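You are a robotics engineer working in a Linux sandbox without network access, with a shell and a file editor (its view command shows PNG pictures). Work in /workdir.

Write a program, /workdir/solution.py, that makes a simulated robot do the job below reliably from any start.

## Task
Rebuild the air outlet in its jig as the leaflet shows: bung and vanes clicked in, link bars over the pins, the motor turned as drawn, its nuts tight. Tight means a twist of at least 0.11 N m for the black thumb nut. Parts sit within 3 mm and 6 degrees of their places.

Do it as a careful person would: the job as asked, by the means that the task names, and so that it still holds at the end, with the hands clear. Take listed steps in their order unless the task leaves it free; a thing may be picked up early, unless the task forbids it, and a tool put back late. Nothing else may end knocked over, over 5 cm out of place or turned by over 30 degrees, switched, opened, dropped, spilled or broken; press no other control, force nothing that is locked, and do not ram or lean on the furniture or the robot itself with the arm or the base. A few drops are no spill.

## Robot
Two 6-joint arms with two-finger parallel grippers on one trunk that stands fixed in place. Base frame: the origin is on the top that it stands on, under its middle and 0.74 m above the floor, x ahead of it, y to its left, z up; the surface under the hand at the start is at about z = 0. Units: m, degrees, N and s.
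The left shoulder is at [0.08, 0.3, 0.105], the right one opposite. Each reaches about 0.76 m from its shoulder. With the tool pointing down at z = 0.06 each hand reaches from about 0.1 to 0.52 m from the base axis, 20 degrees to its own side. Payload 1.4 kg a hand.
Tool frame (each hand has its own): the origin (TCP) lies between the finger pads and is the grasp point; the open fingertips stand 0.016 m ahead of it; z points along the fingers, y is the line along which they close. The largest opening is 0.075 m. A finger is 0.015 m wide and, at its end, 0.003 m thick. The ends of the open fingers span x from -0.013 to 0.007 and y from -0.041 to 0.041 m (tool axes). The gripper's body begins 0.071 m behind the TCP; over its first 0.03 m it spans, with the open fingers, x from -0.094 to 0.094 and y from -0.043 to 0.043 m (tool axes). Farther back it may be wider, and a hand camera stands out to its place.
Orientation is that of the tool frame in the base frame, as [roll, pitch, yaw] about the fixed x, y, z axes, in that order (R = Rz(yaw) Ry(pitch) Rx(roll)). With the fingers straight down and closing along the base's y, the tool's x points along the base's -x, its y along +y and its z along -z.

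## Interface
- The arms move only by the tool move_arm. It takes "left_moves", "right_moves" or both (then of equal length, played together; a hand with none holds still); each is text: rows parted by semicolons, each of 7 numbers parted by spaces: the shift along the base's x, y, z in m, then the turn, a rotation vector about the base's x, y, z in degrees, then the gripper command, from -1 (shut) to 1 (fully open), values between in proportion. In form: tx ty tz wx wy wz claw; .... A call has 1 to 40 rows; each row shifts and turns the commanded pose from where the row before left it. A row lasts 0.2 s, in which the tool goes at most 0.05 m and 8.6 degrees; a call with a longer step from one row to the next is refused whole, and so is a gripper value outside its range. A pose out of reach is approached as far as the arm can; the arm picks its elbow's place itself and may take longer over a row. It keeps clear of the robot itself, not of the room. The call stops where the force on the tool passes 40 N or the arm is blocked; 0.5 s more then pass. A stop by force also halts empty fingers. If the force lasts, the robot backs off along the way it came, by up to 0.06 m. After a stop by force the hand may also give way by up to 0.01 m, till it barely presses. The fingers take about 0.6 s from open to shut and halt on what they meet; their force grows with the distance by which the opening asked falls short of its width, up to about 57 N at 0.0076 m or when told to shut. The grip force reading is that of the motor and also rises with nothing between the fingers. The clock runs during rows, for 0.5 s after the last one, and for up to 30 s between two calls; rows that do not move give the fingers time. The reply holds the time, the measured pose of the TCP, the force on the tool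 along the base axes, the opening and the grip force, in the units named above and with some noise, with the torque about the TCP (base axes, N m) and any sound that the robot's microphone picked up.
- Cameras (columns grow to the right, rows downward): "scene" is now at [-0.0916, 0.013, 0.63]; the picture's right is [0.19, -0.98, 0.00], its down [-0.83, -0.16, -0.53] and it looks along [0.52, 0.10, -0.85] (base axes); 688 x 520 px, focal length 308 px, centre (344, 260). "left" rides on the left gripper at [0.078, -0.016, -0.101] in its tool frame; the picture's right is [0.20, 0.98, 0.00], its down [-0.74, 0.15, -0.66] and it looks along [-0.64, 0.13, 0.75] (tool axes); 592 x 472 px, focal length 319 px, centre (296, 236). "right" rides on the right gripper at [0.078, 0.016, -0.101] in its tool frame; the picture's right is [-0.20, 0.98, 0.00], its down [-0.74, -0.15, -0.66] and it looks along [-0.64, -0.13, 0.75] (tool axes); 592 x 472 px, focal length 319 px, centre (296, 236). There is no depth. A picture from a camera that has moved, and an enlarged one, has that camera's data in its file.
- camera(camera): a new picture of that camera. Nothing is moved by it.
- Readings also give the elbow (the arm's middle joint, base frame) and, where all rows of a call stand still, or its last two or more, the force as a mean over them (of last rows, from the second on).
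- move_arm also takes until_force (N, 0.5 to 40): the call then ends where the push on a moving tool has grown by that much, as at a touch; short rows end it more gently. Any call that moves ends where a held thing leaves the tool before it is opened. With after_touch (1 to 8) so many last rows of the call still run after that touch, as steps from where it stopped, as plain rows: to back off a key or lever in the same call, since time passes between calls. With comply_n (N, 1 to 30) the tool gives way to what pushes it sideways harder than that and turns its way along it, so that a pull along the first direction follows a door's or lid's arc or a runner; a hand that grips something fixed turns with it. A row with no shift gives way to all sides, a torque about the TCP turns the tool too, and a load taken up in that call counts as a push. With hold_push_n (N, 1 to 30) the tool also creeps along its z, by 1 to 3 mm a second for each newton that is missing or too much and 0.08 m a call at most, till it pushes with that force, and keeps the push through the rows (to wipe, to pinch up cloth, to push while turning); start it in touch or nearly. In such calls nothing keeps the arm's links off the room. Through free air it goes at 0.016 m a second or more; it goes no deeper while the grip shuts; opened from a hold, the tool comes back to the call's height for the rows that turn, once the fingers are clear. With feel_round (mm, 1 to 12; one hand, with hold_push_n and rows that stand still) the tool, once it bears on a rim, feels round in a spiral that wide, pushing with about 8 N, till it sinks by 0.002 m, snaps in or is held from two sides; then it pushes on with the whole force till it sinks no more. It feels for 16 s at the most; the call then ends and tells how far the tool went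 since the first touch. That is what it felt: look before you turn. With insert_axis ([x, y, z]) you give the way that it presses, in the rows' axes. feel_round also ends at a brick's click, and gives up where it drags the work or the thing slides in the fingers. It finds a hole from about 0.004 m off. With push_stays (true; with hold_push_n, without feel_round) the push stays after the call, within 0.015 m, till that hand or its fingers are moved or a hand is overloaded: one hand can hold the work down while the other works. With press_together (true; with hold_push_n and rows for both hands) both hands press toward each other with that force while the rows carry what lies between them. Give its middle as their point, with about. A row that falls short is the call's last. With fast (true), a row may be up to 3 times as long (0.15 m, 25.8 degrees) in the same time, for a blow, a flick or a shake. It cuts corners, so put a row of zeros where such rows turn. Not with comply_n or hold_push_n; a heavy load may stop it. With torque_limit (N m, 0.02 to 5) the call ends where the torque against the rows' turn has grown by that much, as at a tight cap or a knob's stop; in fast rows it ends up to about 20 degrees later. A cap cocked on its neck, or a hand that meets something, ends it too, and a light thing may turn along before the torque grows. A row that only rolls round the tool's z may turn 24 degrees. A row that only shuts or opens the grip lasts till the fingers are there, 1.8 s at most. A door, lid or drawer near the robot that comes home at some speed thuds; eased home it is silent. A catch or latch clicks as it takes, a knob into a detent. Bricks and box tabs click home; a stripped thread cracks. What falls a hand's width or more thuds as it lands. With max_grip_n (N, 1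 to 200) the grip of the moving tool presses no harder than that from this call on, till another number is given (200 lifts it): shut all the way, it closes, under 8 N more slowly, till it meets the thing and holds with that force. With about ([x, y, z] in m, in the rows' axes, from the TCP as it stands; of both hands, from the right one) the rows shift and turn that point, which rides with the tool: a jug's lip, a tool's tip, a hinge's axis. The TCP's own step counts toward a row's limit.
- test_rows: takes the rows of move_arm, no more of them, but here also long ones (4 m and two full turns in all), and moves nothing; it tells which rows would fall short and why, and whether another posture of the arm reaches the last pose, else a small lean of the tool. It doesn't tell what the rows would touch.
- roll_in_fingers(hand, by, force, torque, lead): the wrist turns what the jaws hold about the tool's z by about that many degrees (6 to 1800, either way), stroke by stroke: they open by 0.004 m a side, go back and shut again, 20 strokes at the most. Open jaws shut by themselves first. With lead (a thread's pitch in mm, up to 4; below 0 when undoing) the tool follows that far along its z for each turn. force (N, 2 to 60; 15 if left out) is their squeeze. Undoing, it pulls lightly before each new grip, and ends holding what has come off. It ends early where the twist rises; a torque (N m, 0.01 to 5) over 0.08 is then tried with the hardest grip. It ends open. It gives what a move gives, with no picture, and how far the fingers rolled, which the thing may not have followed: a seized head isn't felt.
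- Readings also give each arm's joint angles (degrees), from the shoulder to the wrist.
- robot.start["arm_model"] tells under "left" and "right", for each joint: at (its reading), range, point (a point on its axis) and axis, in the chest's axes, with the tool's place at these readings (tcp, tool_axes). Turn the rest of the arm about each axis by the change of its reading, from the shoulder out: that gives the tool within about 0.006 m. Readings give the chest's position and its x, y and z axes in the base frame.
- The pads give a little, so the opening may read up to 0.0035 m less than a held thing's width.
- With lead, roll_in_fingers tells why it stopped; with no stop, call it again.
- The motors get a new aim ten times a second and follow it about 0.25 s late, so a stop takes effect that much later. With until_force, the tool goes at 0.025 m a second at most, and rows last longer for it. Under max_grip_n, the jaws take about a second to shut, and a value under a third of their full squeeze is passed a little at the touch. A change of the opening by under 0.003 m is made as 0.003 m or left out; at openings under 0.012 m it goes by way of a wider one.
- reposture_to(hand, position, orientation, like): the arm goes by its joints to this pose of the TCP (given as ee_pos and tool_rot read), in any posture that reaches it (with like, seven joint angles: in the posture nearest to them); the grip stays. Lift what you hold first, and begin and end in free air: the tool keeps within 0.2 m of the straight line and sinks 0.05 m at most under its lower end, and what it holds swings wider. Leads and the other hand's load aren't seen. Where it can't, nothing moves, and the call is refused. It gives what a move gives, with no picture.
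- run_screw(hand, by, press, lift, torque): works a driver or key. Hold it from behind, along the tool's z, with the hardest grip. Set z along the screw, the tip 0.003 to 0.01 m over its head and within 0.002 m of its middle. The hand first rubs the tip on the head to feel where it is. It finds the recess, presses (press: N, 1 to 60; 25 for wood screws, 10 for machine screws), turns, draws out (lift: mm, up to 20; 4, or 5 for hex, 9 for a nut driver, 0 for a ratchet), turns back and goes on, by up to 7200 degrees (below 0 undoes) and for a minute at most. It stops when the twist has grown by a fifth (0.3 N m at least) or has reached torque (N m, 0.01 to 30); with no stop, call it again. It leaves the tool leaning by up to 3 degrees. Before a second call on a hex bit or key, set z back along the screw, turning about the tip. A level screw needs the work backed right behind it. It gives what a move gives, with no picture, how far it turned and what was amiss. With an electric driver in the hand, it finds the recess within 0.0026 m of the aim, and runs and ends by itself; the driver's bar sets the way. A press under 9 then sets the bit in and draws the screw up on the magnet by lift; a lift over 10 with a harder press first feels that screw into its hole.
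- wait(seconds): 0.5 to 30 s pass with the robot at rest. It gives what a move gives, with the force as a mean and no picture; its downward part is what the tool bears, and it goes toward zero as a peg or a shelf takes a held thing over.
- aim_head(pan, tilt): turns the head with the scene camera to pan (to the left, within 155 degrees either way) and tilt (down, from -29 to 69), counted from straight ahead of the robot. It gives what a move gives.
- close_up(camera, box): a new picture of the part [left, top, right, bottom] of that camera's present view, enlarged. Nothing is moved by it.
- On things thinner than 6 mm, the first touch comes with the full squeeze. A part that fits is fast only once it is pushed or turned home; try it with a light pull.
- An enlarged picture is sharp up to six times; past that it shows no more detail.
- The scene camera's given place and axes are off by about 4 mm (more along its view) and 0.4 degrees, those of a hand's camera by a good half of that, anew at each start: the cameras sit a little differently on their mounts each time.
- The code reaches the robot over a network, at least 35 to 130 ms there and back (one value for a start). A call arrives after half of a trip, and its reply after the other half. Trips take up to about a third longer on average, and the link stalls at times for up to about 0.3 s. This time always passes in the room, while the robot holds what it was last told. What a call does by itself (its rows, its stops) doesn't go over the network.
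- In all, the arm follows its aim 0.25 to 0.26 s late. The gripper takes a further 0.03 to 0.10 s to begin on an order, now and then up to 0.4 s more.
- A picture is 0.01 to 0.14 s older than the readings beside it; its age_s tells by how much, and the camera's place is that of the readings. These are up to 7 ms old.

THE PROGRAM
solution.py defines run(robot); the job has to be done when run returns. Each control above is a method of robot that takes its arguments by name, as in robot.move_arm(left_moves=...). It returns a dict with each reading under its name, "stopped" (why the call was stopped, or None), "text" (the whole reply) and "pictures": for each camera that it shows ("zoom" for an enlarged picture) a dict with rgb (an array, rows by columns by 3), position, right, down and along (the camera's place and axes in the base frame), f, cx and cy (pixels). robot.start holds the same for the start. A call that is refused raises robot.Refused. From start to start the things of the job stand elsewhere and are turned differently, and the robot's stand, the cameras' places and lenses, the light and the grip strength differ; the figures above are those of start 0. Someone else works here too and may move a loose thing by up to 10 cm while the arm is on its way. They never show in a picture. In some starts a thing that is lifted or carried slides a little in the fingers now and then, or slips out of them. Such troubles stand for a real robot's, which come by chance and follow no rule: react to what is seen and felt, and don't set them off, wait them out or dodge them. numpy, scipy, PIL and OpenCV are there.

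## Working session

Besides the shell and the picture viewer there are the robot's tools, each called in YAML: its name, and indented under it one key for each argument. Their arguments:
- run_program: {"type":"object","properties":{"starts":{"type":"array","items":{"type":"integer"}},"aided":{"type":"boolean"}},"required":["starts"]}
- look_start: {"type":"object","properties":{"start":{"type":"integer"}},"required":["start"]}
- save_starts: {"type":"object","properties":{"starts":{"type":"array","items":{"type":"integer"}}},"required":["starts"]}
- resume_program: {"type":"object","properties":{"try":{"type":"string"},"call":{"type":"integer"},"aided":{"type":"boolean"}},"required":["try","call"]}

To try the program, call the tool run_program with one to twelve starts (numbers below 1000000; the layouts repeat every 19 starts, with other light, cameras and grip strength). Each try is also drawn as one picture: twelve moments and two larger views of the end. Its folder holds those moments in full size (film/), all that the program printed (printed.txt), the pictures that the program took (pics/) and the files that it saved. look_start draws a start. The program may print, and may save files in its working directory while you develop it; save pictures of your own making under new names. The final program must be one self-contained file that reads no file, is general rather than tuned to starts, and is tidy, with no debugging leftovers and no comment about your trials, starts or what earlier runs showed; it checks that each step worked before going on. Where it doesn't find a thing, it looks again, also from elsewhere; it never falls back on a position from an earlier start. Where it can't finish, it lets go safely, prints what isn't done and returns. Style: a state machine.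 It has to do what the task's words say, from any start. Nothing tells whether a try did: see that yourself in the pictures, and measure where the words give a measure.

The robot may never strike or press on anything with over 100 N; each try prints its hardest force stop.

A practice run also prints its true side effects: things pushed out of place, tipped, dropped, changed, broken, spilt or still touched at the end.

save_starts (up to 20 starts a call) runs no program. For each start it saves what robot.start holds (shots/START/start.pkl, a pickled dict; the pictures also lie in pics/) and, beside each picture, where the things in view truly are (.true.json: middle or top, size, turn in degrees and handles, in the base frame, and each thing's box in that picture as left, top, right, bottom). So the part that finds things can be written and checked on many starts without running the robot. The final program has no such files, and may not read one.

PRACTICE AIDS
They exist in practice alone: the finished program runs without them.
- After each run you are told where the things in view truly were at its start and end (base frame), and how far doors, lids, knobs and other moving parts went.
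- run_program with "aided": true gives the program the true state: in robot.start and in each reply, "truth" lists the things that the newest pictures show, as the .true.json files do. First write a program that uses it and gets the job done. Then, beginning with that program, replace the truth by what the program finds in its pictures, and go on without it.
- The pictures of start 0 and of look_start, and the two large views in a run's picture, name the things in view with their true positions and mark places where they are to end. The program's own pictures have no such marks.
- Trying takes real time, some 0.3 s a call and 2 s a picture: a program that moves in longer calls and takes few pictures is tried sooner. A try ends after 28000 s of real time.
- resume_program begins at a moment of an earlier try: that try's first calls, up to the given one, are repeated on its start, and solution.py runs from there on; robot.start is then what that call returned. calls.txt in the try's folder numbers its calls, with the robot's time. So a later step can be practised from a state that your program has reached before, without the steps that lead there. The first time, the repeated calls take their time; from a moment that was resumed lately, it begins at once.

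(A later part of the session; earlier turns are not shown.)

```bash
cd /workdir; cat src/d_fit.py
```

```text
# ------------------------------------------------------------------ pictures, fitting

# The ranges of lightness, blueness and greenness (logarithms) that make up each colour.
TABLE_TINT = (0.0, 0.42, 0.03)
COLOURS = {
    "table": ((-1.2, 0.25, -0.1), (0.7, 0.75, 0.15)),
    "white": ((0.1, -0.3, -0.1), (3.0, 0.22, 0.12)),
    "metal": ((-1.3, -0.35, -0.1), (3.0, 0.3, 0.12)),
    "hollow": ((-5.0, -0.4, -0.2), (0.05, 0.6, 0.2)),
    "black": ((-5.0, -0.45, -0.2), (-0.7, 0.6, 0.2)),
    "grey": ((-1.2, -0.2, -0.08), (0.0, 0.2, 0.08)),
    "wood": ((-2.2, -1.2, -0.07), (0.9, -0.35, 0.25)),
    "brass": ((-2.0, -3.0, 0.22), (1.2, -0.6, 1.5)),
    "red": ((-2.5, -3.0, -2.0), (1.0, -0.5, -0.22)),
    "teal": ((-1.6, 0.45, 0.25), (1.0, 2.0, 1.0)),
    "blue": ((-1.6, 0.75, -0.15), (0.8, 2.0, 0.2))}
UNSEEN = 0.35


class Picture:
    """A camera's picture.  Points are given in the camera's axes: right, down, along."""

    def __init__(self, data):
        self.rgb = np.asarray(data["rgb"])
        self.f = float(data["f"])
        self.centre = np.array([data["cx"], data["cy"]], float) - 0.5
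        self.size = np.array(self.rgb.shape[1::-1])
        self.pose = pose(data["position"], square(np.transpose([data[k] for k in ("right", "down", "along")])))
        self.smooth = cv2.GaussianBlur(self.rgb.astype(np.float32), (0, 0), 0.7)
        r, g, b = np.log(self.smooth + 4).transpose(2, 0, 1)
        self.tints = np.stack([(r + g + b) / 3, b - r, g - (r + b) / 2], 2)
        self.cover = Shape()
        self.covered, self.blind = np.zeros((2,) + self.rgb.shape[:2], np.uint8)
        self.maps = {}

    def cast(self):
        """How the table's tint in this picture differs from its usual one."""
        light, blue, green = tints = self.tints[::3, ::3].reshape(-1, 3).T
        table = (blue > 0.25) & (blue < 0.8) & (abs(green) < 0.15) & (light > 3.7)
        return np.median(tints[:, table], 1) - TABLE_TINT if table.sum() > 200 else np.array([4.4, 0, 0])

    def mask(self, shape, grow=0):
        """Leaves the colours of a known shape out of account."""
        for triangle in shape.triangles[(shape.triangles[..., 2] > 0.01).all(1)]:
            corners = np.clip(self.project(triangle), -9e3, 9e3).astype(np.int32)
            cv2.fillConvexPoly(self.covered, corners, 1)
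            if grow:
                cv2.polylines(self.covered, [corners], True, 1, 1 + int(2 * grow * self.f / triangle[:, 2].max()))
        self.maps = {key: image for key, image in self.maps.items() if key == "edges"}

    def hide(self, shape):
        """Notes something that stands in the view."""
        self.cover += shape.mute()
        self.mask(shape)

    def hide_balls(self, middles, radii):
        """Notes balls (base axes) that stand in front of all else."""
        for middle, r in zip(apply(inv(self.pose), middles), radii):
            if middle[2] > 1.3 * r:
                way = unit(middle)
                across = unit(np.cross(way, EY + 0.01))
                ring = middle + circle(r, n=12) @ np.array([across, np.cross(way, across)])
                cv2.fillConvexPoly(self.blind, np.clip(self.project(ring), -9e3, 9e3).astype(np.int32), 1)
        self.covered |= self.blind

    def colour(self, name, blur=0):
        """How well each pixel has a colour, from 0 to 1."""
        if (name, blur) not in self.maps:
            if blur:
                image = cv2.GaussianBlur(self.colour(name), (0, 0), blur)
            elif "|" in name:
                image = np.max([self.colour(part) for part in name.split("|")], 0)
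            else:
                low, high = np.array(COLOURS[name], np.float32)
                inside = np.minimum(self.tints - low, high - self.tints) / np.float32((0.25, 0.12, 0.08))
                image = np.where(self.covered, np.float32(UNSEEN), np.clip(inside + 0.5, 0, 1).prod(2))
            self.maps[name, blur] = image
        return self.maps[name, blur]

    def edges(self):
        """For eight directions across an edge, each pixel's distance from the nearest such edge."""
        if "edges" not in self.maps:
            light = self.smooth.mean(2, keepdims=True)
            image = cv2.GaussianBlur(light + 1.7 * (self.smooth - light), (0, 0), 0.8)
            gx, gy = (cv2.Sobel(image, -1, *way) / (6.4 + 0.16 * light) for way in ((1, 0), (0, 1)))
            xx, xy, yy = ((a * b).mean(2) for a, b in ((gx, gx), (gx, gy), (gy, gy)))
            angle = np.arctan2(2 * xy, xx - yy) / 2
            size = np.sqrt(np.hypot(2 * xy, xx - yy))
            size = 100 * np.minimum(size / max(0.35, 2.2 * np.median(size[::4, ::4])), 300)
            found = cv2.Canny((size * np.cos(angle)).astype(np.int16), (size * np.sin(angle)).astype(np.int16),
                              100, 200, L2gradient=True) > 0
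            apart = [np.abs((angle * 8 / np.pi - k + 4) % 8 - 4) for k in range(8)]
            self.maps["edges"] = np.array([cv2.distanceTransform(np.uint8(~found | (a > 1.1)), cv2.DIST_L2, 3)
                                           for a in apart])
        return self.maps["edges"]

    def project(self, points):
        return self.centre + self.f * points[..., :2] / np.maximum(points[..., 2:], 1e-3)

    def ray(self, pixels):
        xy = (np.asarray(pixels, float) - self.centre) / self.f
        return np.concatenate([xy, np.ones_like(xy[..., :1])], -1)

    def shows(self, pixels, margin=0):
        return np.all((pixels >= margin) & (pixels <= self.size - 1 - margin), -1)

    def sees(self, points, obstacles):
        """Which points are in the picture with nothing in front of them."""
        pixels = self.project(points)
        u, v = np.clip(pixels, 0, self.size - 1).astype(int).T
        return (self.shows(pixels) & (self.blind[v, u] == 0)
                & ~hidden(points, (self.cover + (obstacles or Shape())).triangles))

    def sample(self, pixels, image=None):
        grid = np.ascontiguousarray(pixels, np.float32).reshape(len(pixels), -1, 2)
        out = cv2.remap(self.smooth if image is None else image, grid, None, cv2.INTER_LINEAR,
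                        borderMode=cv2.BORDER_REPLICATE)
        return out.reshape(pixels.shape[:-1] + (-1,))


def hidden(points, triangles, slack=0.35 * MM):
    """Which points lie behind one of the triangles, all in camera axes."""
    a, b, c = triangles.transpose(1, 0, 2)
    normal = np.cross(b - a, c - a)
    depth = np.sum(normal * a, 1)
    front = depth < 0
    a, b, c, normal, depth = a[front], b[front], c[front], normal[front], depth[front]
    inside = points @ normal.T - depth < -slack * np.linalg.norm(normal, axis=1)
    for p, q in ((a, b), (b, c), (c, a)):
        inside &= points @ np.cross(p, q).T <= 0
    return inside.any(1)


class Outline:
    """Points along those edges of a shape that a picture should show."""

    def __init__(self, shape, placed, picture, obstacles=None, step=6.0, most=450):
        seen = shape.at(placed)
        facing = np.einsum("nkj,nj->nk", seen.normals, -unit(seen.ends.mean(1))) > 0
        sharp = np.sum(seen.normals[:, 0] * seen.normals[:, 1], 1) < 0.8
        rim = np.abs(shape.shade) == 2
        use = (facing[:, 0] != facing[:, 1]) | (facing.all(1) & sharp)
        edge = np.flatnonzero(np.where(rim, facing[:, 0], use))
        fine = 1.5 * np.median(np.abs(seen.ends[..., 2])) / picture.f
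        length = np.linalg.norm(np.diff(seen.ends[edge], axis=1)[:, 0], axis=1)
        count = np.clip(length / fine, 1, 400).astype(int)
        share = np.concatenate([(np.arange(n) + 0.5) / n for n in count] + [[]])
        piece = np.repeat(1.0 / count, count)
        edge = np.repeat(edge, count)
        along = seen.ends[edge, 1] - seen.ends[edge, 0]
        points = seen.ends[edge, 0] + share[:, None] * along
        pixels = picture.project(points)
        run = picture.project(points + along * piece[:, None]) - pixels
        length = np.linalg.norm(run, axis=1) * (picture.shows(pixels, 4) & (points[:, 2] > 0.02))
        step = max(step, length.sum() / (1.6 * most))
        keep = np.flatnonzero(np.diff(np.floor(np.cumsum(length) / step), prepend=0))
        keep = keep[picture.sees(points[keep], seen + (obstacles or Shape()))]
        self.edge, self.share, self.step = edge[keep], share[keep], step
        self.pixels = pixels[keep]
        self.points = apply(inv(placed), points[keep])
        self.across = unit(run[keep])[:, ::-1] * (1, -1)
        outward = seen.normals[self.edge].sum(1)
        outward = picture.project(points[keep] + 1e-4 * outward) - self.pixels
        is_rim = rim[self.edge]
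        side = np.where(is_rim, 1.0, np.sign(np.sum(outward * self.across, 1)) + 1e-9)
        self.across *= np.sign(side)[:, None]
        border = is_rim | (facing[self.edge, 0] != facing[self.edge, 1])
        self.shade = np.sign(shape.shade[self.edge]) * border
        self.border = border

    def search(self, picture, reach, choices=4):
        """Finds the steps in colour across the outline: their offsets and strengths."""
        s = np.arange(-reach - 2, reach + 3.0)
        along = self.across[:, ::-1] * (1, -1)
        line = self.pixels[:, None] + s[:, None] * self.across[:, None]
        colour = np.mean([picture.sample(line + k * along[:, None]) for k in (-2, -1, 0, 1, 2)], 0)
        slope = (colour[:, 2:] - colour[:, :-2]) / 2
        brighter = slope.mean(2)
        size = np.sqrt(brighter ** 2 + 3 * slope.var(2))
        a, b, c = size[:, :-2], size[:, 1:-1], size[:, 2:]
        peak = (b >= a) & (b > c)
        where = s[2:-2] + 0.5 * (a - c) / np.where(peak, a - 2 * b + c, -1)
        contrast = b / (0.8 + 0.02 * colour[:, 2:-2].mean(2))
        strength = peak * contrast ** 2 / (contrast ** 2 + 4) * (contrast > 0.7)
        wrong = self.shade[:, None] * brighter[:, 1:-1] > 0.5 * b
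        strength = strength * np.where(wrong, 0.1, 1.0) * (1 + 0.1 * np.log1p(contrast))
        best = np.argsort(-strength, 1)[:, :choices]
        return np.take_along_axis(where, best, 1), np.take_along_axis(strength, best, 1)


class Fit:
    """Where a shape is in camera axes, how sure that is, and how much of it was seen."""

    def __init__(self, placed, covariance, support, count):
        self.pose, self.covariance, self.support, self.count = placed, covariance, support, count


def fit_shape(shape, pictures, guess, doubt, obstacles=None, reach=(8, 4, 3), prior=None):
    """Moves a shape from a guessed pose till its edges lie on those of the pictures.

    The pictures share one camera position.  doubt is the covariance, along and about the
    shape's own axes, of its distance from the prior pose (the guess, if none is given).
    """
    prior = guess if prior is None else prior
    stiff = np.linalg.inv(doubt)
    placed, info, support, count = guess, stiff, 0.0, 0
    for span in reach:
        rows, offsets, strengths, borders = [], [], [], []
        for picture in pictures:
            o = Outline(shape, placed, picture, obstacles)
            if len(o.edge) < 6:
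                continue
            p = apply(placed, o.points)
            pull = np.c_[o.across, -np.sum(o.across * p[:, :2], 1) / p[:, 2]] * picture.f / p[:, 2:]
            pull = pull @ placed[:3, :3]
            rows.append(np.c_[pull, np.cross(o.points, pull)])
            where, strength = o.search(picture, span)
            offsets.append(where)
            strengths.append(strength)
            borders.append(o.border)
        if not rows:
            return Fit(placed, np.linalg.inv(stiff), 0.0, 0)
        rows, offsets, strengths, borders = map(np.concatenate, (rows, offsets, strengths, borders))
        away, move = as_six(inv(prior) @ placed), np.zeros(6)
        for width in np.geomspace(0.6 * span, max(0.7, 0.15 * span), 10):
            miss = offsets - (rows @ move)[:, None]
            weight = strengths * np.exp(-0.5 * (miss / width) ** 2)
            weight /= weight.sum(1, keepdims=True) + 0.25
            total = weight.sum(1) / (2 + width ** 2)
            info = rows.T @ (rows * total[:, None]) + stiff
            aim = (weight * offsets).sum(1) / (2 + width ** 2)
            move = np.linalg.solve(info, rows.T @ aim - stiff @ away)
        placed = placed @ offset(move)
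        met = ((np.abs(offsets - (rows @ move)[:, None]) < 1.3) & (strengths > 0.25)).any(1)
        support, count = met[borders].sum() / max(borders.sum(), 1), int(met.sum())
    return Fit(placed, np.linalg.inv(info), support, count)


def colour_scores(model, picture, poses, blur=0):
    """How well a model's colours match the picture at each of many poses."""
    total = 0
    for name, weight, (points, normals) in model.patches:
        seen = points @ poses[:, :3, :3].swapaxes(1, 2) + poses[:, None, :3, 3]
        facing = np.clip(-3 * np.sum(normals @ poses[:, :3, :3].swapaxes(1, 2) * unit(seen), 2), 0, 1)
        pixels = picture.project(seen)
        match = np.where(picture.shows(pixels), picture.sample(pixels, picture.colour(name, blur))[..., 0], UNSEEN)
        total = total + weight * (np.sum(match * facing, 1) + UNSEEN / 4) / (facing.sum(1) + 1 / 4)
    return total / sum(patch[1] for patch in model.patches)


def edge_scores(outline, picture, poses, blur):
    """How near an outline lies to the picture's edges at each of many poses."""
    pixels = picture.project(outline.points @ poses[:, :3, :3].swapaxes(1, 2) + poses[:, None, :3, 3])
    u, v = np.clip(pixels + 0.5, 0, picture.size - 1).astype(int).transpose(2, 0, 1)
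    way = np.round(np.arctan2(*outline.across.T[::-1]) * 8 / np.pi).astype(int) % 8
    near = 1 / (1 + np.square(picture.edges()[way, v, u] / blur))
    return np.where(picture.shows(pixels), near, UNSEEN).sum(1) / (len(way) + 1)


def search(model, picture, guess, doubt, obstacles=None, tries=1000, wanted=4):
    """Random search round a guess for a few different poses whose edges and colours match."""
    random = np.random.default_rng(0)
    root = np.linalg.cholesky(doubt)
    outline = Outline(model.shape, guess, picture, obstacles, 3, 110)
    if len(outline.points) < 6:
        return guess[None]

    def moved(draws):
        moves = draws @ root.T
        poses = np.tile(np.eye(4), (len(draws), 1, 1))
        poses[:, :3, 3], poses[:, :3, :3] = moves[:, :3], Rotation.from_rotvec(moves[:, 3:]).as_matrix()
        return guess @ poses

    slides = np.array([picture.project(apply(t, outline.points)) - outline.pixels for t in moved(0.01 * np.eye(6))])
    slides = 100 * slides.reshape(6, -1) / np.sqrt(len(outline.points))
    strengths, ways = np.linalg.eigh(slides @ slides.T)
    strengths = np.sqrt(np.abs(strengths)) + 1e-6
    parents, width = np.zeros((1, 6)), 1.3 * strengths.max()
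    while True:
        draws = random.standard_normal((tries, 6)) * np.minimum(width / strengths, 1.3 if len(parents) == 1 else 0.5)
        draws = parents[np.arange(tries) % len(parents)] + draws @ ways.T
        draws[:len(parents)] = parents
        poses = moved(draws)
        scores = (edge_scores(outline, picture, poses, 1 + 0.2 * width) - 0.004 * np.sum(draws ** 2, 1)
                  + 0.5 * colour_scores(model, picture, poses, 2 ** round(np.log2(0.5 + 0.2 * width)) // 1))
        order, best = np.argsort(-scores), []
        while len(order) and len(best) < (wanted if width < 1.5 else 14):
            best.append(order[0])
            order = order[np.linalg.norm((draws[order] - draws[order[0]]) @ slides, axis=1) > 2 + 0.5 * width]
        if width < 1.5:
            return poses[best][scores[best] > scores.max() - 0.15]
        parents, width = draws[best], 0.45 * width


def locate(model, picture, guess, doubt, obstacles=None, tries=1000):
    """The best fit of a model near a guess."""
    fits = [fit_shape(model.shape, [picture], start, doubt, obstacles, (5, 3), guess)
            for start in search(model, picture, guess, doubt, obstacles, tries)]
    for fit in fits:
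        fit.colour = colour_scores(model, picture, fit.pose[None])[0]
        away = as_six(inv(guess) @ fit.pose)
        fit.merit = fit.support + 0.5 * fit.colour - 0.003 * away @ np.linalg.solve(doubt, away)
    return max(fits, key=lambda fit: fit.merit)


def scan(model, picture, rest, allowed, tries=3000, wanted=4):
    """Poses (base axes) at which a model's colours match, anywhere in a picture.

    rest is the model's pose but for its place on the table and its turn about the vertical.
    """
    random = np.random.default_rng(0)
    name, _, (anchors, _) = model.patches[0]
    anchors = apply(rest, anchors)
    size = np.ptp(apply(rest, model.shape.ends.reshape(-1, 3))[:, :2], axis=0).max()
    origin, to_camera = picture.pose[:3, 3], inv(picture.pose)

    def hits(pixels, z):
        rays = picture.ray(pixels) @ picture.pose[:3, :3].T
        return origin + rays * ((z - origin[2]) / np.minimum(rays[:, 2], -1e-3))[:, None]

    key = picture.colour(name)[::2, ::2] * (picture.covered[::2, ::2] == 0)
    v, u = np.nonzero(key > 0.4)
    points = hits(2 * np.c_[u, v], anchors[:, 2].mean())
    keep = allowed(points)
    if keep.sum() < 4:
        return []
    u, v, depth = u[keep], v[keep], apply(to_camera, points[keep])[:, 2]
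    scale = picture.f / np.median(depth)
    crowd = cv2.blur(key, (int(size * scale * 1.2) + 1,) * 2)
    weight = (1.001 - crowd[v, u]) ** 4 * cv2.blur(key, (3, 3))[v, u] ** 2 * depth ** 2
    k = random.choice(len(u), tries, p=weight / weight.sum())
    yaw, anchor = random.uniform(-np.pi, np.pi, tries), random.choice(anchors, tries)
    place = (hits(2 * np.c_[u[k], v[k]], anchor[:, 2]) @ (1, 1j, 0)) - anchor @ (1, 1j, 0) * np.exp(1j * yaw)
    for width in size * np.array([0.12, 0.05, 0.02, 0.01]):
        poses = flat_pose(place.real, place.imag, 0, yaw) @ rest
        scores = colour_scores(model, picture, to_camera @ poses, 2 ** round(np.log2(0.5 + 0.15 * width * scale)) // 1)
        order, best = np.argsort(-scores * allowed(poses[:, :3, 3])), []
        while len(order) and len(best) < 6 * wanted:
            best.append(order[0])
            order = order[(abs(place[order] - place[order[0]]) > 0.35 * size)
                          | (abs(wrap(yaw[order] - yaw[order[0]])) > 50 * DEG)]
        noise = random.standard_normal((3, tries // 3)) * width * (np.arange(tries // 3) >= len(best))
        place, yaw = (np.resize(x[best], tries // 3) for x in (place, yaw))
        place, yaw = place + noise[0] + 1j * noise[1], yaw + 3 * noise[2] / size
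    return [(scores[k], poses[k]) for k in best]
```

```bash
cd /workdir; cat src/e_arm.py
```

```text
# ----------------------------------------------------------------------------- arms

class Setback(Exception):
    """Something did not go as it should."""


class Stopped(Setback):
    """The robot ended a move early."""


class Chain:
    """Kinematics of one arm.  The methods take any number of postures at once."""

    USED = [0, 1, 3, 4, 5, 6]
    JOINTS = np.array([(0, 0, 0), (20, 0, 105), (20, 0, 369), (-40, 0, 614), (-40, 0, 688), (-40, 0, 688)]) * MM
    WRIST = np.array([-44, 0, -166.3]) * MM

    def __init__(self, start, side, foot=np.eye(4), tip=np.eye(4)):
        model = start["arm_model"][side]
        self.sign = 1 if side == "left" else -1
        self.range = np.radians(model["range"])[self.USED]
        self.foot = shift(*np.round(model["point"][0][:2], 3)) @ foot
        self.points = apply(self.foot, self.JOINTS)
        self.axes = np.array([-self.sign * EZ, EY, EY, EY, -self.sign * EX, EY]) @ self.foot[:3, :3].T
        self.upright = self.foot @ pose(self.JOINTS[5], rot(self.sign * EX * 90 * DEG)) @ pose(-self.WRIST) @ tip
        self.twists = np.zeros((6, 4, 4))
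        self.twists[:, :3, :3] = np.cross(np.eye(3), self.axes[:, None])
        self.twists[:, :3, 3] = np.cross(self.points, self.axes)

    def links(self, q):
        """How each link has moved from the upright posture."""
        angle = np.asarray(q)[..., None, None]
        t = np.eye(4) + np.sin(angle) * self.twists + (1 - np.cos(angle)) * (self.twists @ self.twists)
        for k in range(1, 6):
            t[..., k, :, :] = t[..., k - 1, :, :] @ t[..., k, :, :]
        return t

    def tool(self, q):
        return self.links(q)[..., 5, :, :] @ self.upright

    def joints(self, links):
        return np.einsum("...kij,kj->...ki", links[..., :3, :3], self.points) + links[..., :3, 3]

    def jacobian(self, q):
        links = self.links(q)
        tool = links[..., 5, :, :] @ self.upright
        axes = np.einsum("...kij,kj->...ki", links[..., :3, :3], self.axes)
        swing = np.cross(axes, tool[..., None, :3, 3] - self.joints(links))
        return tool, np.concatenate([swing, axes], -1).swapaxes(-1, -2)

    def balls(self, q, gap, load=np.zeros((0, 4))):
        """Middles and radii of the balls that cover the arm, its gripper and a load (balls in tool axes)."""
        links = self.links(q)
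        frames = [links[..., k, :, :] @ self.foot for k in range(5)] + [links[..., 5, :, :] @ self.upright]
        groups = [np.multiply(g, (MM, MM * self.sign, MM, MM)) for g in LINK_BALLS + [GRIPPER_BALLS]]
        groups += [FINGER_BALLS, load]
        middles = [g[:, :3] @ t[..., :3, :3].swapaxes(-1, -2) + t[..., None, :3, 3]
                   for g, t in zip(groups, frames + frames[-1:] * 2)]
        middles[6] += np.multiply.outer(gap, np.sign(FINGER_BALLS[:, 1:2]) / 2) * frames[5][..., None, :3, 1]
        return np.concatenate(middles, -2), np.concatenate(groups)[:, 3]

    def solve(self, goals):
        """Joint angles for tool poses, elbow up, and how far they keep from their limits."""
        moved = inv(self.foot) @ goals @ inv(self.upright) @ self.foot
        x, y, z = np.moveaxis(moved[..., :3, :3] @ self.JOINTS[5] + moved[..., :3, 3], -1, 0)
        bearing = np.arctan2(y, x)
        c, s = np.cos(bearing)[..., None], np.sin(bearing)[..., None]
        first, second, third = np.moveaxis(moved[..., :3, :3], -2, 0) * -self.sign
        first, second = c * first + s * second, c * second - s * first
        pitch = np.arctan2(first[..., 1], third[..., 1])
        sway = np.arccos(np.clip(-self.sign * second[..., 1], -1, 1))
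        roll = np.arctan2(second[..., 0], -second[..., 2])
        shoulder, elbow, knuckle, wrist = self.JOINTS[1:5] @ (1, 0, 1j)
        upper, fore = elbow - shoulder, knuckle - elbow
        reach = np.hypot(x, y) + 1j * z - (wrist - knuckle) * np.exp(-1j * pitch) - shoulder
        cosine = (abs(reach) ** 2 - abs(upper) ** 2 - abs(fore) ** 2) / abs(2 * upper * fore)
        bend = np.angle(fore / upper) + np.arccos(np.clip(cosine, -1, 1))
        lean = np.angle((upper + fore * np.exp(-1j * bend)) / reach)
        q = np.stack([-self.sign * bearing, lean, bend, wrap(pitch - lean - bend), sway, roll], -1)
        room = np.minimum(q - self.range[:, 0], self.range[:, 1] - q).min(-1)
        return q, np.minimum(room, 2 * (0.96 - cosine))


class Calibration:
    """How an arm differs from its readings, learnt from its camera's views of the frame.

    The unknowns, six each: the place of its foot, that of its tip, the joints' offsets,
    their sag, which grows with the tool's lever, and a rest that fades as the arm moves on.
    """

    PLAY = np.array([0.19, 0.07, 0.07, 0.07, 0.16, 0.08]) * DEG
    REST = 0.12 * DEG

    def __init__(self, start, side):
        self.start, self.side = start, side
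        self.chain = Chain(start, side)
        self.foot = self.chain.foot
        self.x = np.zeros(30)
        self.doubt = block_diag(spread(11, 11, 7, 0.7, 0.7, 0.9), spread(0.5, 0.5, 0.5, 0.2, 0.2, 0.2),
                                *(np.eye(6) * v ** 2 for v in (2 * DEG, 1.5 * DEG, self.REST)))
        self.slack = np.zeros(6)

    def error(self, q, slack):
        offsets, sag, rest = self.x[12:].reshape(3, 6)
        return offsets + sag * self.chain.jacobian(q)[1][..., 2, :] + rest - self.PLAY * slack

    def moved(self, by):
        self.slack = np.clip(self.slack + by / self.PLAY, -1, 1)
        kept = np.exp(-np.abs(by).max() / (30 * DEG))
        self.x[24:] *= kept
        self.doubt[24:] *= kept
        self.doubt[:, 24:] *= kept
        self.doubt[24:, 24:] += np.eye(6) * (1 - kept ** 2) * self.REST ** 2

    def expect(self, q, mount, thing):
        """A thing's pose in the camera's axes, and how it changes with the unknowns."""
        def motion(origin):
            return adjoint(inv(thing) @ origin)

        tool, jacobian = self.chain.jacobian(q + self.error(q, self.slack))
        joints = motion(pose(tool[:3, 3])) @ jacobian
        return inv(tool @ mount) @ thing, -np.hstack([motion(self.foot), motion(tool), joints,
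                                                      joints * jacobian[2], joints])

    def observe(self, q, mount, frame, fit):
        noise = fit.covariance + spread(0.05, 0.05, 0.05, 0.02, 0.02, 0.02)
        before = self.x
        for _ in range(3):
            seen, slope = self.expect(q, mount, frame)
            gain = self.doubt @ slope.T @ np.linalg.inv(slope @ self.doubt @ slope.T + noise)
            self.x = before + gain @ (as_six(inv(seen) @ fit.pose) + slope @ (self.x - before))
            self.chain = Chain(self.start, self.side, offset(self.x[:6]), offset(self.x[6:12]))
        self.doubt = self.doubt - gain @ slope @ self.doubt
        self.doubt = (self.doubt + self.doubt.T) / 2


class Arm:
    """One arm: what it reads, what it was last told, and how its joints trail that.

    A joint comes to rest a dead band short of its aim, so each aim is set that much
    ahead of the angle wanted.  The band and a bias are learnt from every free move.
    Tool poses given to or by an arm are true ones, as far as the calibration knows.
    """

    BAND = np.array([0.5, 1.1, 1.0, 1.5, 1.15, 0.95]) * DEG
    STIFFNESS = np.array([80, 80, 80, 10, 10, 10])

    def __init__(self, robot, side):
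        self.robot, self.side = robot, side
        self.motors, self.calibration = Chain(robot.start, side), Calibration(robot.start, side)
        self.q, self.claw = np.radians(robot.start[side + "_joint angles"])[Chain.USED], 1.0
        self.lag = np.c_[np.zeros(6), self.BAND]
        self.lag_doubt = np.eye(2) * (self.BAND[:, None, None] * 0.4) ** 2
        self.clicked = False
        self.take(robot.start)
        self.aim = self.motors.tool(self.q)

    def take(self, reply):
        """Takes the readings; the finer ones of the tool's place sharpen the angles."""
        q = np.radians(reply[self.side + "_joint angles"])[Chain.USED]
        tool, jacobian = self.motors.jacobian(q)
        swing, miss = jacobian[:3], reply[self.side + "_ee_pos"] - tool[:3, 3]
        self.set_angles(q + swing.T @ np.linalg.solve(swing @ swing.T + 0.02 * np.eye(3), miss))
        self.gap = reply[self.side + "_finger_gap"]
        self.torque = np.array(reply[self.side + "_wrist_torque"])
        self.clicked |= any(word in str(reply.get("heard")) for word in ("snap", "click"))
        self.reply = reply

    def set_angles(self, q):
        self.calibration.moved(q - self.q)
        self.q = q

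    @property
    def chain(self):
        return self.calibration.chain

    def true_angles(self):
        return self.q + self.calibration.error(self.q, self.calibration.slack)

    def tool(self):
        return self.chain.tool(self.true_angles())

    def balls(self):
        return self.chain.balls(self.true_angles(), self.gap)

    def postures(self, tools):
        path, room = self.chain.solve(np.array(tools))
        if room.min() < 0:
            raise Setback("the %s arm does not reach there" % self.side)
        return path

    def steer(self, goal, step=6 * MM, **options):
        """Moves the tool along a straight line."""
        first = self.tool()
        move, twist = goal[:3, 3] - first[:3, 3], rotvec(goal @ inv(first))
        n = int(max(np.linalg.norm(move) / step, np.linalg.norm(twist) * 0.2 / step)) + 1
        self.follow(self.postures([pose(first[:3, 3] + s * move, rot(s * twist) @ first[:3, :3])
                                   for s in np.arange(1, n + 1) / n]), **options)

    def approach(self, goal, run_up, distance, angle, tries=3):
        """Steers to a pose.  Joints stick in small moves, so a miss is mended with a new run-up."""
        for k in range(tries):
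            if close_to(self.tool(), goal, distance, angle):
                break
            if np.linalg.norm(goal[:3, 3] - self.tool()[:3, 3]) < 0.6 * np.linalg.norm(run_up) or k:
                self.steer(pose(-run_up) @ goal)
            self.steer(goal)

    def travel(self, way):
        """Goes from posture to posture, slowing down at each."""
        path = []
        for a, b in zip(way, way[1:]):
            tips = self.chain.tool(np.linspace(a, b, 6))[:, :3, 3]
            length = np.linalg.norm(np.diff(tips, axis=0), axis=1).sum()
            s = np.linspace(0, 1, int(max(length / 0.022, np.abs(b - a).max() / (5 * DEG))) + 3)[1:, None]
            path += list(a + (b - a) * (s - 0.11 * np.sin(2 * np.pi * s)))
        self.follow(np.array(path), rest=3)

    def send(self, aims, **options):
        """Moves the aim through some poses."""
        rows = []
        for aim in aims:
            move, twist = aim[:3, 3] - self.aim[:3, 3], rotvec(aim @ inv(self.aim)) / DEG
            n = int(max(np.linalg.norm(move) / 0.048, np.linalg.norm(twist) / 8.3)) + 1
            row = np.r_[move / n, twist / n, self.claw].round(5)
            rows += [" ".join("%.5f" % v for v in row)] * n
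            self.aim = pose(self.aim[:3, 3] + n * row[:3], rot(n * row[3:6] * DEG) @ self.aim[:3, :3])
        for k in range(0, len(rows), 40):
            self.take(self.robot.move_arm(**{self.side + "_moves": ";".join(rows[k:k + 40])}, **options))
            stopped = self.reply["stopped"]
            if stopped:
                self.lose_aim("the measured one" in stopped)
                raise Stopped(stopped)

    def lose_aim(self, at_tool):
        """After a stop the aim is where the tool is, or else it is set there."""
        self.aim = self.motors.tool(self.q)
        if not at_tool:
            self.take(self.robot.reposture_to(
                hand=self.side, position=self.aim[:3, 3].tolist(), like=self.reply[self.side + "_joint angles"],
                orientation=Rotation.from_matrix(self.aim[:3, :3]).as_euler("xyz", degrees=True).tolist()))
        self.lag[:, 0] = 0
        self.lag_doubt[:, 0, 0] += (1.5 * self.BAND) ** 2

    def give(self, q, force, point):
        """How far the aims have to lead the joints for a force (N) at a point."""
        tool, jacobian = self.chain.jacobian(q)
        return jacobian.T @ np.r_[force, np.cross(point - tool[:3, 3], force)] / self.STIFFNESS

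    def follow(self, path, rest=2, free=True, give=0, **options):
        """Goes through true postures, with all joints starting and arriving together."""
        begin = self.true_angles()
        steps = np.diff(np.vstack([begin, path]), axis=0)
        ways = np.clip(steps * min(len(steps), 4) / (0.12 * DEG), -1, 1) ** 3
        slack = self.calibration.slack + (ways - self.calibration.slack) * np.abs(ways)
        angles = path - self.calibration.error(self.q + path - begin, slack)
        leads = self.lag[:, 0] + self.lag[:, 1] * ways + give
        aims = np.vstack([self.q + leads[0], angles + leads] + [angles[-1] + leads[-1]] * rest)
        aims = np.clip(aims, *(self.chain.range + (0.01, -0.01)).T)
        before = self.q
        self.send(self.motors.tool(aims), **options)
        if free:
            last_leg = np.abs(np.sum(steps * (np.cumprod((steps * steps[-1] > 0)[::-1], 0)[::-1]), 0))
            self.learn(aims[-1], ways[-1], np.minimum(last_leg, np.abs(self.q - before) + last_leg / 2),
                       np.abs(steps).sum(0))

    def press(self, goal, force, point=None):
        """Leans on something: aims as far past a tool pose as gives a force (N) at a point."""
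        wanted = self.postures(goal)
        give = self.give(wanted, force, goal[:3, 3] if point is None else point)
        ways = np.linalg.lstsq(self.chain.jacobian(wanted)[1], np.r_[unit(force), 0, 0, 0], rcond=0.01)[0] * 2 * MM
        lead = self.lag[:, 0] + self.lag[:, 1] * np.clip(ways / (0.12 * DEG), -1, 1) ** 3
        aim = self.motors.tool(self.q + wanted - self.true_angles() + give + lead)
        self.send([self.aim @ offset(as_six(inv(self.aim) @ aim) * s) for s in (1 / 3, 2 / 3, 1, 1)])

    def learn(self, aim, ways, last_leg, travel):
        for j in range(6):
            doubt, h = self.lag_doubt[j], np.array([1.0, ways[j]])
            doubt += np.diag([0.02, 0.015]) * self.BAND[j] ** 2 * min(travel[j] / (5 * DEG) + 0.15, 1.5)
            if abs(ways[j]) == 1 and last_leg[j] > 0.15 * DEG:
                noise = (0.1 * self.BAND[j]) ** 2 * (1 + (0.5 * DEG / last_leg[j]) ** 2)
                miss = aim[j] - self.q[j] - h @ self.lag[j]
                gain = doubt @ h / max(h @ doubt @ h + noise, (miss / 3) ** 2)
                self.lag[j] += gain * miss
                doubt -= np.outer(gain, h @ doubt)
        self.lag[:, 1] = np.clip(self.lag[:, 1], 0.3 * self.BAND, 2.2 * self.BAND)

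    def grip(self, gap, **options):
        self.claw = float(np.clip(2 * gap / OPEN - 1, -1, 1))
        self.send([self.aim] * 2, **options)


class Eye:
    """A camera.  On a hand, its true place follows from the calibration and from its fingers."""

    def __init__(self, robot, name, arm=None):
        self.robot, self.name, self.arm = robot, name, arm
        self.whole = Picture(robot.start["pictures"][name])
        self.cast = self.whole.cast()
        if arm:
            self.mount = self.told_mount = inv(arm.motors.tool(arm.q)) @ self.whole.pose
            self.whole.mask(fingers(0.04).at(inv(self.mount)), 5 * MM)

    def pose(self):
        return self.arm.tool() @ self.mount if self.arm else self.whole.pose

    def look(self, points=None, most=4.0):
        """A new picture, enlarged so far that it just holds the points (base axes)."""
        size = self.whole.size
        if points is not None:
            pixels = np.clip(self.whole.project(apply(inv(self.pose()), points)), 0, size)
            low, high = pixels.min(0), pixels.max(0)
            half = size / 2 * max(np.max((high - low) / size), 1 / most)
            middle = np.clip((low + high) / 2, half, size - half)
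        if points is None or half[0] > 0.45 * size[0]:
            picture = Picture(self.robot.camera(camera=self.name)["pictures"][self.name])
        else:
            frame = [int(v) for v in np.r_[middle - half, middle + half]]
            picture = Picture(self.robot.close_up(camera=self.name, box=frame)["pictures"]["zoom"])
        picture.tints -= np.float32(self.cast)
        if self.arm:
            self.arm.set_angles(self.arm.motors.solve(picture.pose @ inv(self.told_mount))[0])
            picture.pose = self.pose()
            picture.hide(fingers(self.arm.gap).at(inv(self.mount)))
        return picture

    def find_mount(self):
        """Finds where the camera sits from its view of the open fingers."""
        shape, told = fingers(self.arm.gap), inv(self.told_mount)
        picture = self.look(apply(self.arm.tool(), np.array([(0, -52, 22), (0, 52, 22), (0, 0, -20)]) * MM))
        picture.cover = Shape()
        doubt = spread(2.5, 2.5, 2.5, 0.25, 0.25, 0.25)
        fits = [fit_shape(shape, [picture], told @ shift(*start), doubt, reach=(20, 12, 8, 4, 3), prior=told)
                for start in 3 * MM * np.vstack([(0, 0, 0), np.eye(3), -np.eye(3)])]
        fit = max(fits, key=lambda f: f.support)
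        if fit.support > 0.6:
            self.mount = inv(fit.pose)
        return fit.support > 0.6

    def find_frame(self, picture, model, frame, obstacles):
        """Fits the frame in a picture just taken and, if it fits, learns from that."""
        calibration = self.arm.calibration
        guess, slope = calibration.expect(self.arm.q, self.mount, frame)
        doubt = slope @ calibration.doubt @ slope.T
        wide = 4 * doubt + spread(2, 2, 2, 1, 1, 1)
        fit = fit_shape(model.shape, [picture], guess, wide, obstacles, (10, 6, 4, 3))
        if fit.support < 0.8 or np.trace(doubt[:3, :3]) > (5 * MM) ** 2:
            other = locate(model, picture, guess, doubt + spread(2, 2, 2, 0.7, 0.7, 0.7), obstacles, 2500)
            other = fit_shape(model.shape, [picture], other.pose, wide, obstacles, (4, 3))
            fit = max(fit, other, key=lambda f: f.support)
        self.last = fit
        if fit.support < 0.65 or fit.count < 40:
            return False
        calibration.observe(self.arm.q, self.mount, frame, fit)
        picture.pose = self.pose()
        return True
```

```bash
cd /workdir; cat src/f_kinds.py src/g_world.py
```

```text
# ----------------------------------------------------- kinds of things, ways to hold them

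def hand(point, yaw=0.0, tilt=0.0):
    """A tool pose that points down, but for a tilt ahead about the line along which it closes."""
    return pose(point, rot(EZ * yaw) @ rot(-EY * tilt) @ np.diag([-1.0, 1.0, -1.0]))


class Grasp:
    """The pads meet at a point of the part, some depth ahead of the TCP (mm, degrees)."""

    def __init__(self, point, depth, yaw, tilt, width, cost, roll=0, flat=True):
        self.width, self.cost, self.flat = width * MM, cost, flat
        self.pads = pose(np.multiply(point, MM)) @ turn(EX, roll * DEG) @ hand((0, 0, 0), yaw * DEG, tilt * DEG)
        self.pose = self.pads @ shift(z=-depth * MM)
        self.opening = np.clip(self.width + 18 * MM, 34 * MM, OPEN)

    def spares(self, shape):
        """Whether the shut fingers keep off a shape of the part."""
        balls = finger_balls(self.width)
        return shape.distance(apply(self.pose, balls[:, :3]), balls[:, 3]).min() > 1 * MM


class Kind:
    """What is known beforehand of a kind of thing.

    downs: the ways in which it can lie, the usual one first.  turns: how many turns about
    its z look alike.  entry: how far over its seat it first meets the work.  push: the most
    that it is pushed home with (N).  plain: the share of its outline that a good view shows.
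    """

    def __init__(self, name, model, count, downs=(-EZ,), turns=1, grasps=(), entry=0.0, push=0, clicks=False,
                 plain=0.76):
        self.name, self.model, self.count, self.push, self.clicks, self.plain = name, model, count, push, clicks, plain
        self.grasps, self.entry, self.round = list(grasps), entry * MM, turns > 2
        self.symmetries = flat_pose(0, 0, 0, np.arange(turns) * 2 * np.pi / turns)
        corners = model.shape.triangles.reshape(-1, 3)
        self.corners = corners[ConvexHull(corners).vertices]
        self.dots = np.r_[dots(model.shape, 50)[0], self.corners[::len(self.corners) // 16 + 1]]
        self.middle, self.size = (corners.min(0) + corners.max(0)) / 2, np.ptp(corners, axis=0).max()
        self.rests = []
        for down in unit(downs):
            axis = EY if abs(down[2]) > 0.99 else unit(np.cross(down, -EZ))
            rest = turn(axis, np.arccos(-down[2]))
            self.rests.append(shift(*-apply(rest, self.middle)[:2], -apply(rest, self.corners)[:, 2].min()) @ rest)

    def squared(self, placed):
        """The pose of a round thing spun till its y is level."""
        return placed @ turn(EZ, np.arctan2(placed[2, 1], placed[2, 0])) if self.round else placed

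    def sits(self, placed, seat, distance, angle):
        """Whether a pose is near a seat, in any of the turns that look alike."""
        if self.round:
            placed = placed @ turn(EZ, -yaw_of(inv(seat) @ placed))
        return any(close_to(placed @ alike, seat, distance, angle) for alike in self.symmetries)

    def laid(self, placed):
        """The pose turned into one of the ways to lie, if it is nearly in one."""
        for rest in self.rests:
            up = self.squared(placed)[:3, :3] @ rest[2, :3]
            if up[2] > np.cos(6 * DEG):
                middle = apply(placed, self.middle)
                return pose(middle, rot(np.cross(up, EZ))) @ pose(-middle) @ placed
        return placed

    def doubt(self, placed, *values):
        """Covariance in own axes of errors of the middle along and about the base's axes (mm, degrees)."""
        change = adjoint(pose(self.middle))
        return change @ spread(*values, of=placed) @ change.T

    def around(self, placed, margin):
        """Points that enclose the thing with a margin."""
        ways = np.r_[np.eye(3), -np.eye(3)]
        return (apply(placed, self.corners)[:, None] + margin * ways).reshape(-1, 3)


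def loaded_rack(holders):
    vanes = [("black|grey", 2, dots(join(BLADE.at(t) for t in holders), 60))] if holders else []
    return Model(RACK.shape + join(VANE_BODY.at(t) for t in holders), *RACK.patches, *vanes)


TILTS = list(range(-180, 180, 15))
FRAMES = Kind("frame", FRAME, 1)
LEAFLETS = Kind("leaflet", LEAFLET, 1)
RACKS = Kind("vane board", loaded_rack(HOLDERS), 2)
RAIL_BOARDS = Kind("link board", RAILS, 1, turns=2)
TRAYS = Kind("motor board", TRAY, 1)
BUNGS = Kind("bung", BUNG, 1, (-EZ, (-4, 0, 1), (-2, 0, -1), EZ), 24,
             [Grasp((0, 0, 21), 11, 0, t, 16, abs(t - 7.5) / 30, flat=False) for t in TILTS], 10.6, 33, True)
VANES = Kind("vane", VANE, 8, ((0, 14, 1), (0, -14, 1)), 1,
             [Grasp((-4, 0, 39), 7, yaw, t, 3.2, abs(t - 12) / 25 + yaw / 180)
              for yaw in (0, 180) for t in range(-20, 51, 5)], 10.4, 29, True)
BARS = Kind("link bar", BAR, 2, (-EZ,), 2,
            [Grasp((0, y, 5.5 + abs(t) / 25), 12, -90, t, 12, abs(t - 5) / 30 + abs(y - 3) / 25)
             for y in (3, -35, 41) for t in range(-25, 46, 10)], 14, 13, plain=0.92)
MOTORS = Kind("motor", MOTOR, 1, (-EZ, EZ), 1,
              filter(lambda grasp: grasp.spares(PLUG),
                     [Grasp((0, 0, 19.5), 11, yaw, t, 35, abs(t) / 30, flat=False)
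                      for yaw in range(0, 360, 12) for t in range(-24, 41, 8)]), 14.2, 9, plain=0.6)
NUTS = Kind("nut", NUT, 2, (-EX, EZ, -EZ), 24,
            [Grasp((0, 0, 18.5), 11, 0, t, 18, 0, flat=False) for t in TILTS + [-48, -51, -54, -67, 132, 129, 126, 113]]
            + [Grasp((0, 0, 11.5), 11, 0, 0, 23, 2, roll) for roll in (90, -90)], 9.3, 5)
BOARD_KINDS = (RACKS, RAIL_BOARDS, TRAYS)
KINDS = (FRAMES, LEAFLETS, *BOARD_KINDS, BARS, MOTORS, BUNGS, NUTS, VANES)

# The leaflet's steps, in their order: what goes where in the frame's axes.
# A nut is put on where its thread begins, and wound down from there.
THREAD = 3.5
LEAFLET_STEPS = (
    [("drain bung", BUNGS, shift(*np.r_[DRAIN, DECK - 10.6] * MM))]
    + [("vane %d" % (k + 1), VANES, shift(0, y * MM, DECK * MM)) for k, y in enumerate(SLOTS)]
    + [("link bar %d" % (k + 1), BARS, shift(PIN * MM, np.mean(SLOTS[4 * k:4 * k + 4]) * MM, (DECK + 40) * MM))
       for k in (0, 1)]
    + [("motor", MOTORS, shift(*np.r_[WELL, DECK - 11] * MM))]
    + [("nut %d" % (k + 1), NUTS, shift(x * MM, WELL[1] * MM, (DECK + EAR - 11 + THREAD) * MM))
       for k, x in enumerate(STUDS)])

# ------------------------------------------------------------------------ the world

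class Thing:
    """Something on the table; its pose is None while it isn't known.

    A vane that still stands on its board knows that board and its holder there.
    What has strayed may lie in any way.
    """

    def __init__(self, kind, board=None, holder=None):
        self.kind, self.board, self.holder = kind, board, holder
        self.pose = None
        self.fitted = self.fast = self.strayed = False

    @property
    def middle(self):
        return apply(self.pose, self.kind.middle)

    def shape(self):
        return (RACK if self.kind is RACKS else self.kind.model).shape.at(self.pose)


class World:
    """The things of the job, and a map of the table in cells."""

    CELL = 0.02
    XS, YS = np.arange(0.02, 0.85, CELL), np.arange(-0.96, 0.97, CELL)
    CELLS = np.stack([*np.meshgrid(XS, YS, indexing="ij"), np.zeros((len(XS), len(YS)))], -1)
    LEVELS = np.array([0, 5, 8, 17, DECK]) * MM

    def __init__(self):
        self.things = [Thing(kind) for kind in KINDS if kind is not VANES for _ in range(kind.count)]
        self.things += [Thing(VANES, board, holder) for board in self.lost(RACKS) for holder in HOLDERS]
        self.table, self.bare = np.zeros((2,) + self.CELLS.shape[:2], bool)
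        self.interest = np.ones(self.table.shape)

    def known(self, *kinds):
        return [thing for thing in self.things if thing.kind in (kinds or KINDS) and thing.pose is not None]

    def lost(self, *kinds):
        return [thing for thing in self.things if thing.kind in (kinds or KINDS) and thing.pose is None
                and not thing.board]

    @property
    def frame(self):
        return self.things[0].pose

    def clicked_in(self):
        return [thing for thing in self.things if thing.fast]

    def model(self, thing):
        """What a thing looks like: the frame with what is fast in it, a board with the vanes still on it."""
        if thing.kind is FRAMES and self.clicked_in():
            parts = join(part.shape() for part in self.clicked_in()).at(inv(thing.pose))
            return Model(FRAME.shape + parts, *FRAME.patches)
        if thing.kind is RACKS:
            return loaded_rack([vane.holder for vane in self.things if vane.board is thing])
        return thing.kind.model

    def shapes(self, without=(), near=None, within=0.2):
        """The known things as obstacles; given a point, only those round it."""
        return join(thing.shape().mute() for thing in self.known() if thing not in without and (
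            near is None or np.linalg.norm(thing.middle - near) < within + thing.kind.size / 2))

    def move(self, thing, placed):
        """Gives a thing its pose, or None, and with a board the vanes on it."""
        thing.pose = placed
        for vane in self.things:
            if vane.board is thing:
                vane.pose = None if placed is None else placed @ vane.holder

    def admit(self, thing, placed):
        """Puts a thing where it was seen, unless another stands there.  Parts within a board were misjudged."""
        kind = thing.kind
        shape, middle = kind.model.shape.at(placed), apply(placed, kind.middle)
        if any(np.linalg.norm(other.middle - middle) < min(0.025 + 0.1 * kind.size, 0.035)
               for other in self.known(kind)):
            return False
        rivals = [other for other in self.known() if not other.board
                  and min(shape.distance(apply(other.pose, other.kind.dots)).min(),
                          other.shape().distance(apply(placed, kind.dots)).min()) < -3 * MM]
        if kind.grasps and rivals:
            return False
        for other in rivals:
            if not other.fitted and other.kind is not FRAMES:
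                self.move(other, None)
        self.move(thing, placed)
        return True

    def forget(self, thing, round_):
        """Notes that a thing is not where it was, and must be somewhere round a point."""
        self.move(thing, None)
        thing.strayed = True
        self.interest = 0.02 + np.exp(-0.5 * np.sum((self.CELLS - round_)[..., :2] ** 2, 2) / 0.1 ** 2)

    def settle(self, kind, placed, eye):
        """Moves a pose along the line of sight till it rests on what is under it."""
        placed = kind.laid(kind.squared(placed))
        way = apply(placed, kind.middle) - eye
        low = apply(placed, kind.corners)[:, 2].min()
        ground = join(thing.shape() for thing in self.known(FRAMES, *BOARD_KINDS))
        for height in sorted(self.LEVELS, key=lambda z: abs(z - low)) if kind.grasps else [0]:
            moved = pose(way * (height - low) / way[2]) @ placed
            gap = ground.distance(apply(moved, kind.dots)).min()
            if not kind.grasps or (gap > -2 * MM and (height == 0 or gap < 2 * MM)):
                return moved
        return placed

    def walls(self):
        """How far the table is known to reach: ahead, to the right and to the left."""
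        xs, ys = (values[self.table.sum(axis) >= 5] for axis, values in ((1, self.XS), (0, self.YS)))
        return xs.max(initial=0.66), ys.min(initial=-0.46), ys.max(initial=0.46)

    def inside(self, points, margin=0.08):
        """Which points lie on the table, or so little beyond what is known of it."""
        far, right, left = self.walls()
        x, y = points[..., 0], points[..., 1]
        return (x > 0.01) & (x < far + margin) & (y > right - margin) & (y < left + margin)

    def note_table(self, picture):
        """Notes which cells a picture shows, and which of them as bare table."""
        seen = apply(inv(picture.pose), self.CELLS)
        pixels = picture.project(seen)
        shown = picture.shows(pixels, 3) & (picture.sample(pixels, picture.covered)[..., 0] == 0)
        shown &= np.linalg.norm(seen, axis=2) < picture.f / 250
        table = shown & (picture.sample(pixels, picture.colour("table", 1))[..., 0] > 0.7)
        self.table |= table
        self.bare = np.where(shown, table, self.bare)
        self.interest *= 1 - 0.9 * shown * sharpness(seen, picture.f)

    def free_spots(self, without):
        """Middles of bare patches of the table, with the room round each."""
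        points = self.CELLS + (0, 0, 0.004)
        gone = without.shape().distance(points) < 0.015
        room = np.minimum(ndimage.distance_transform_edt(np.pad(self.bare | gone, 1))[1:-1, 1:-1] * self.CELL,
                          self.shapes([without]).distance(points, most=0.12))
        return self.CELLS[room > 0.055], room[room > 0.055]


def sharpness(seen, f):
    """How well a camera makes out small things at some points in its axes, from 0 to 1."""
    return np.minimum(1, (f / 850 / np.linalg.norm(seen, axis=-1)) ** 3)
```

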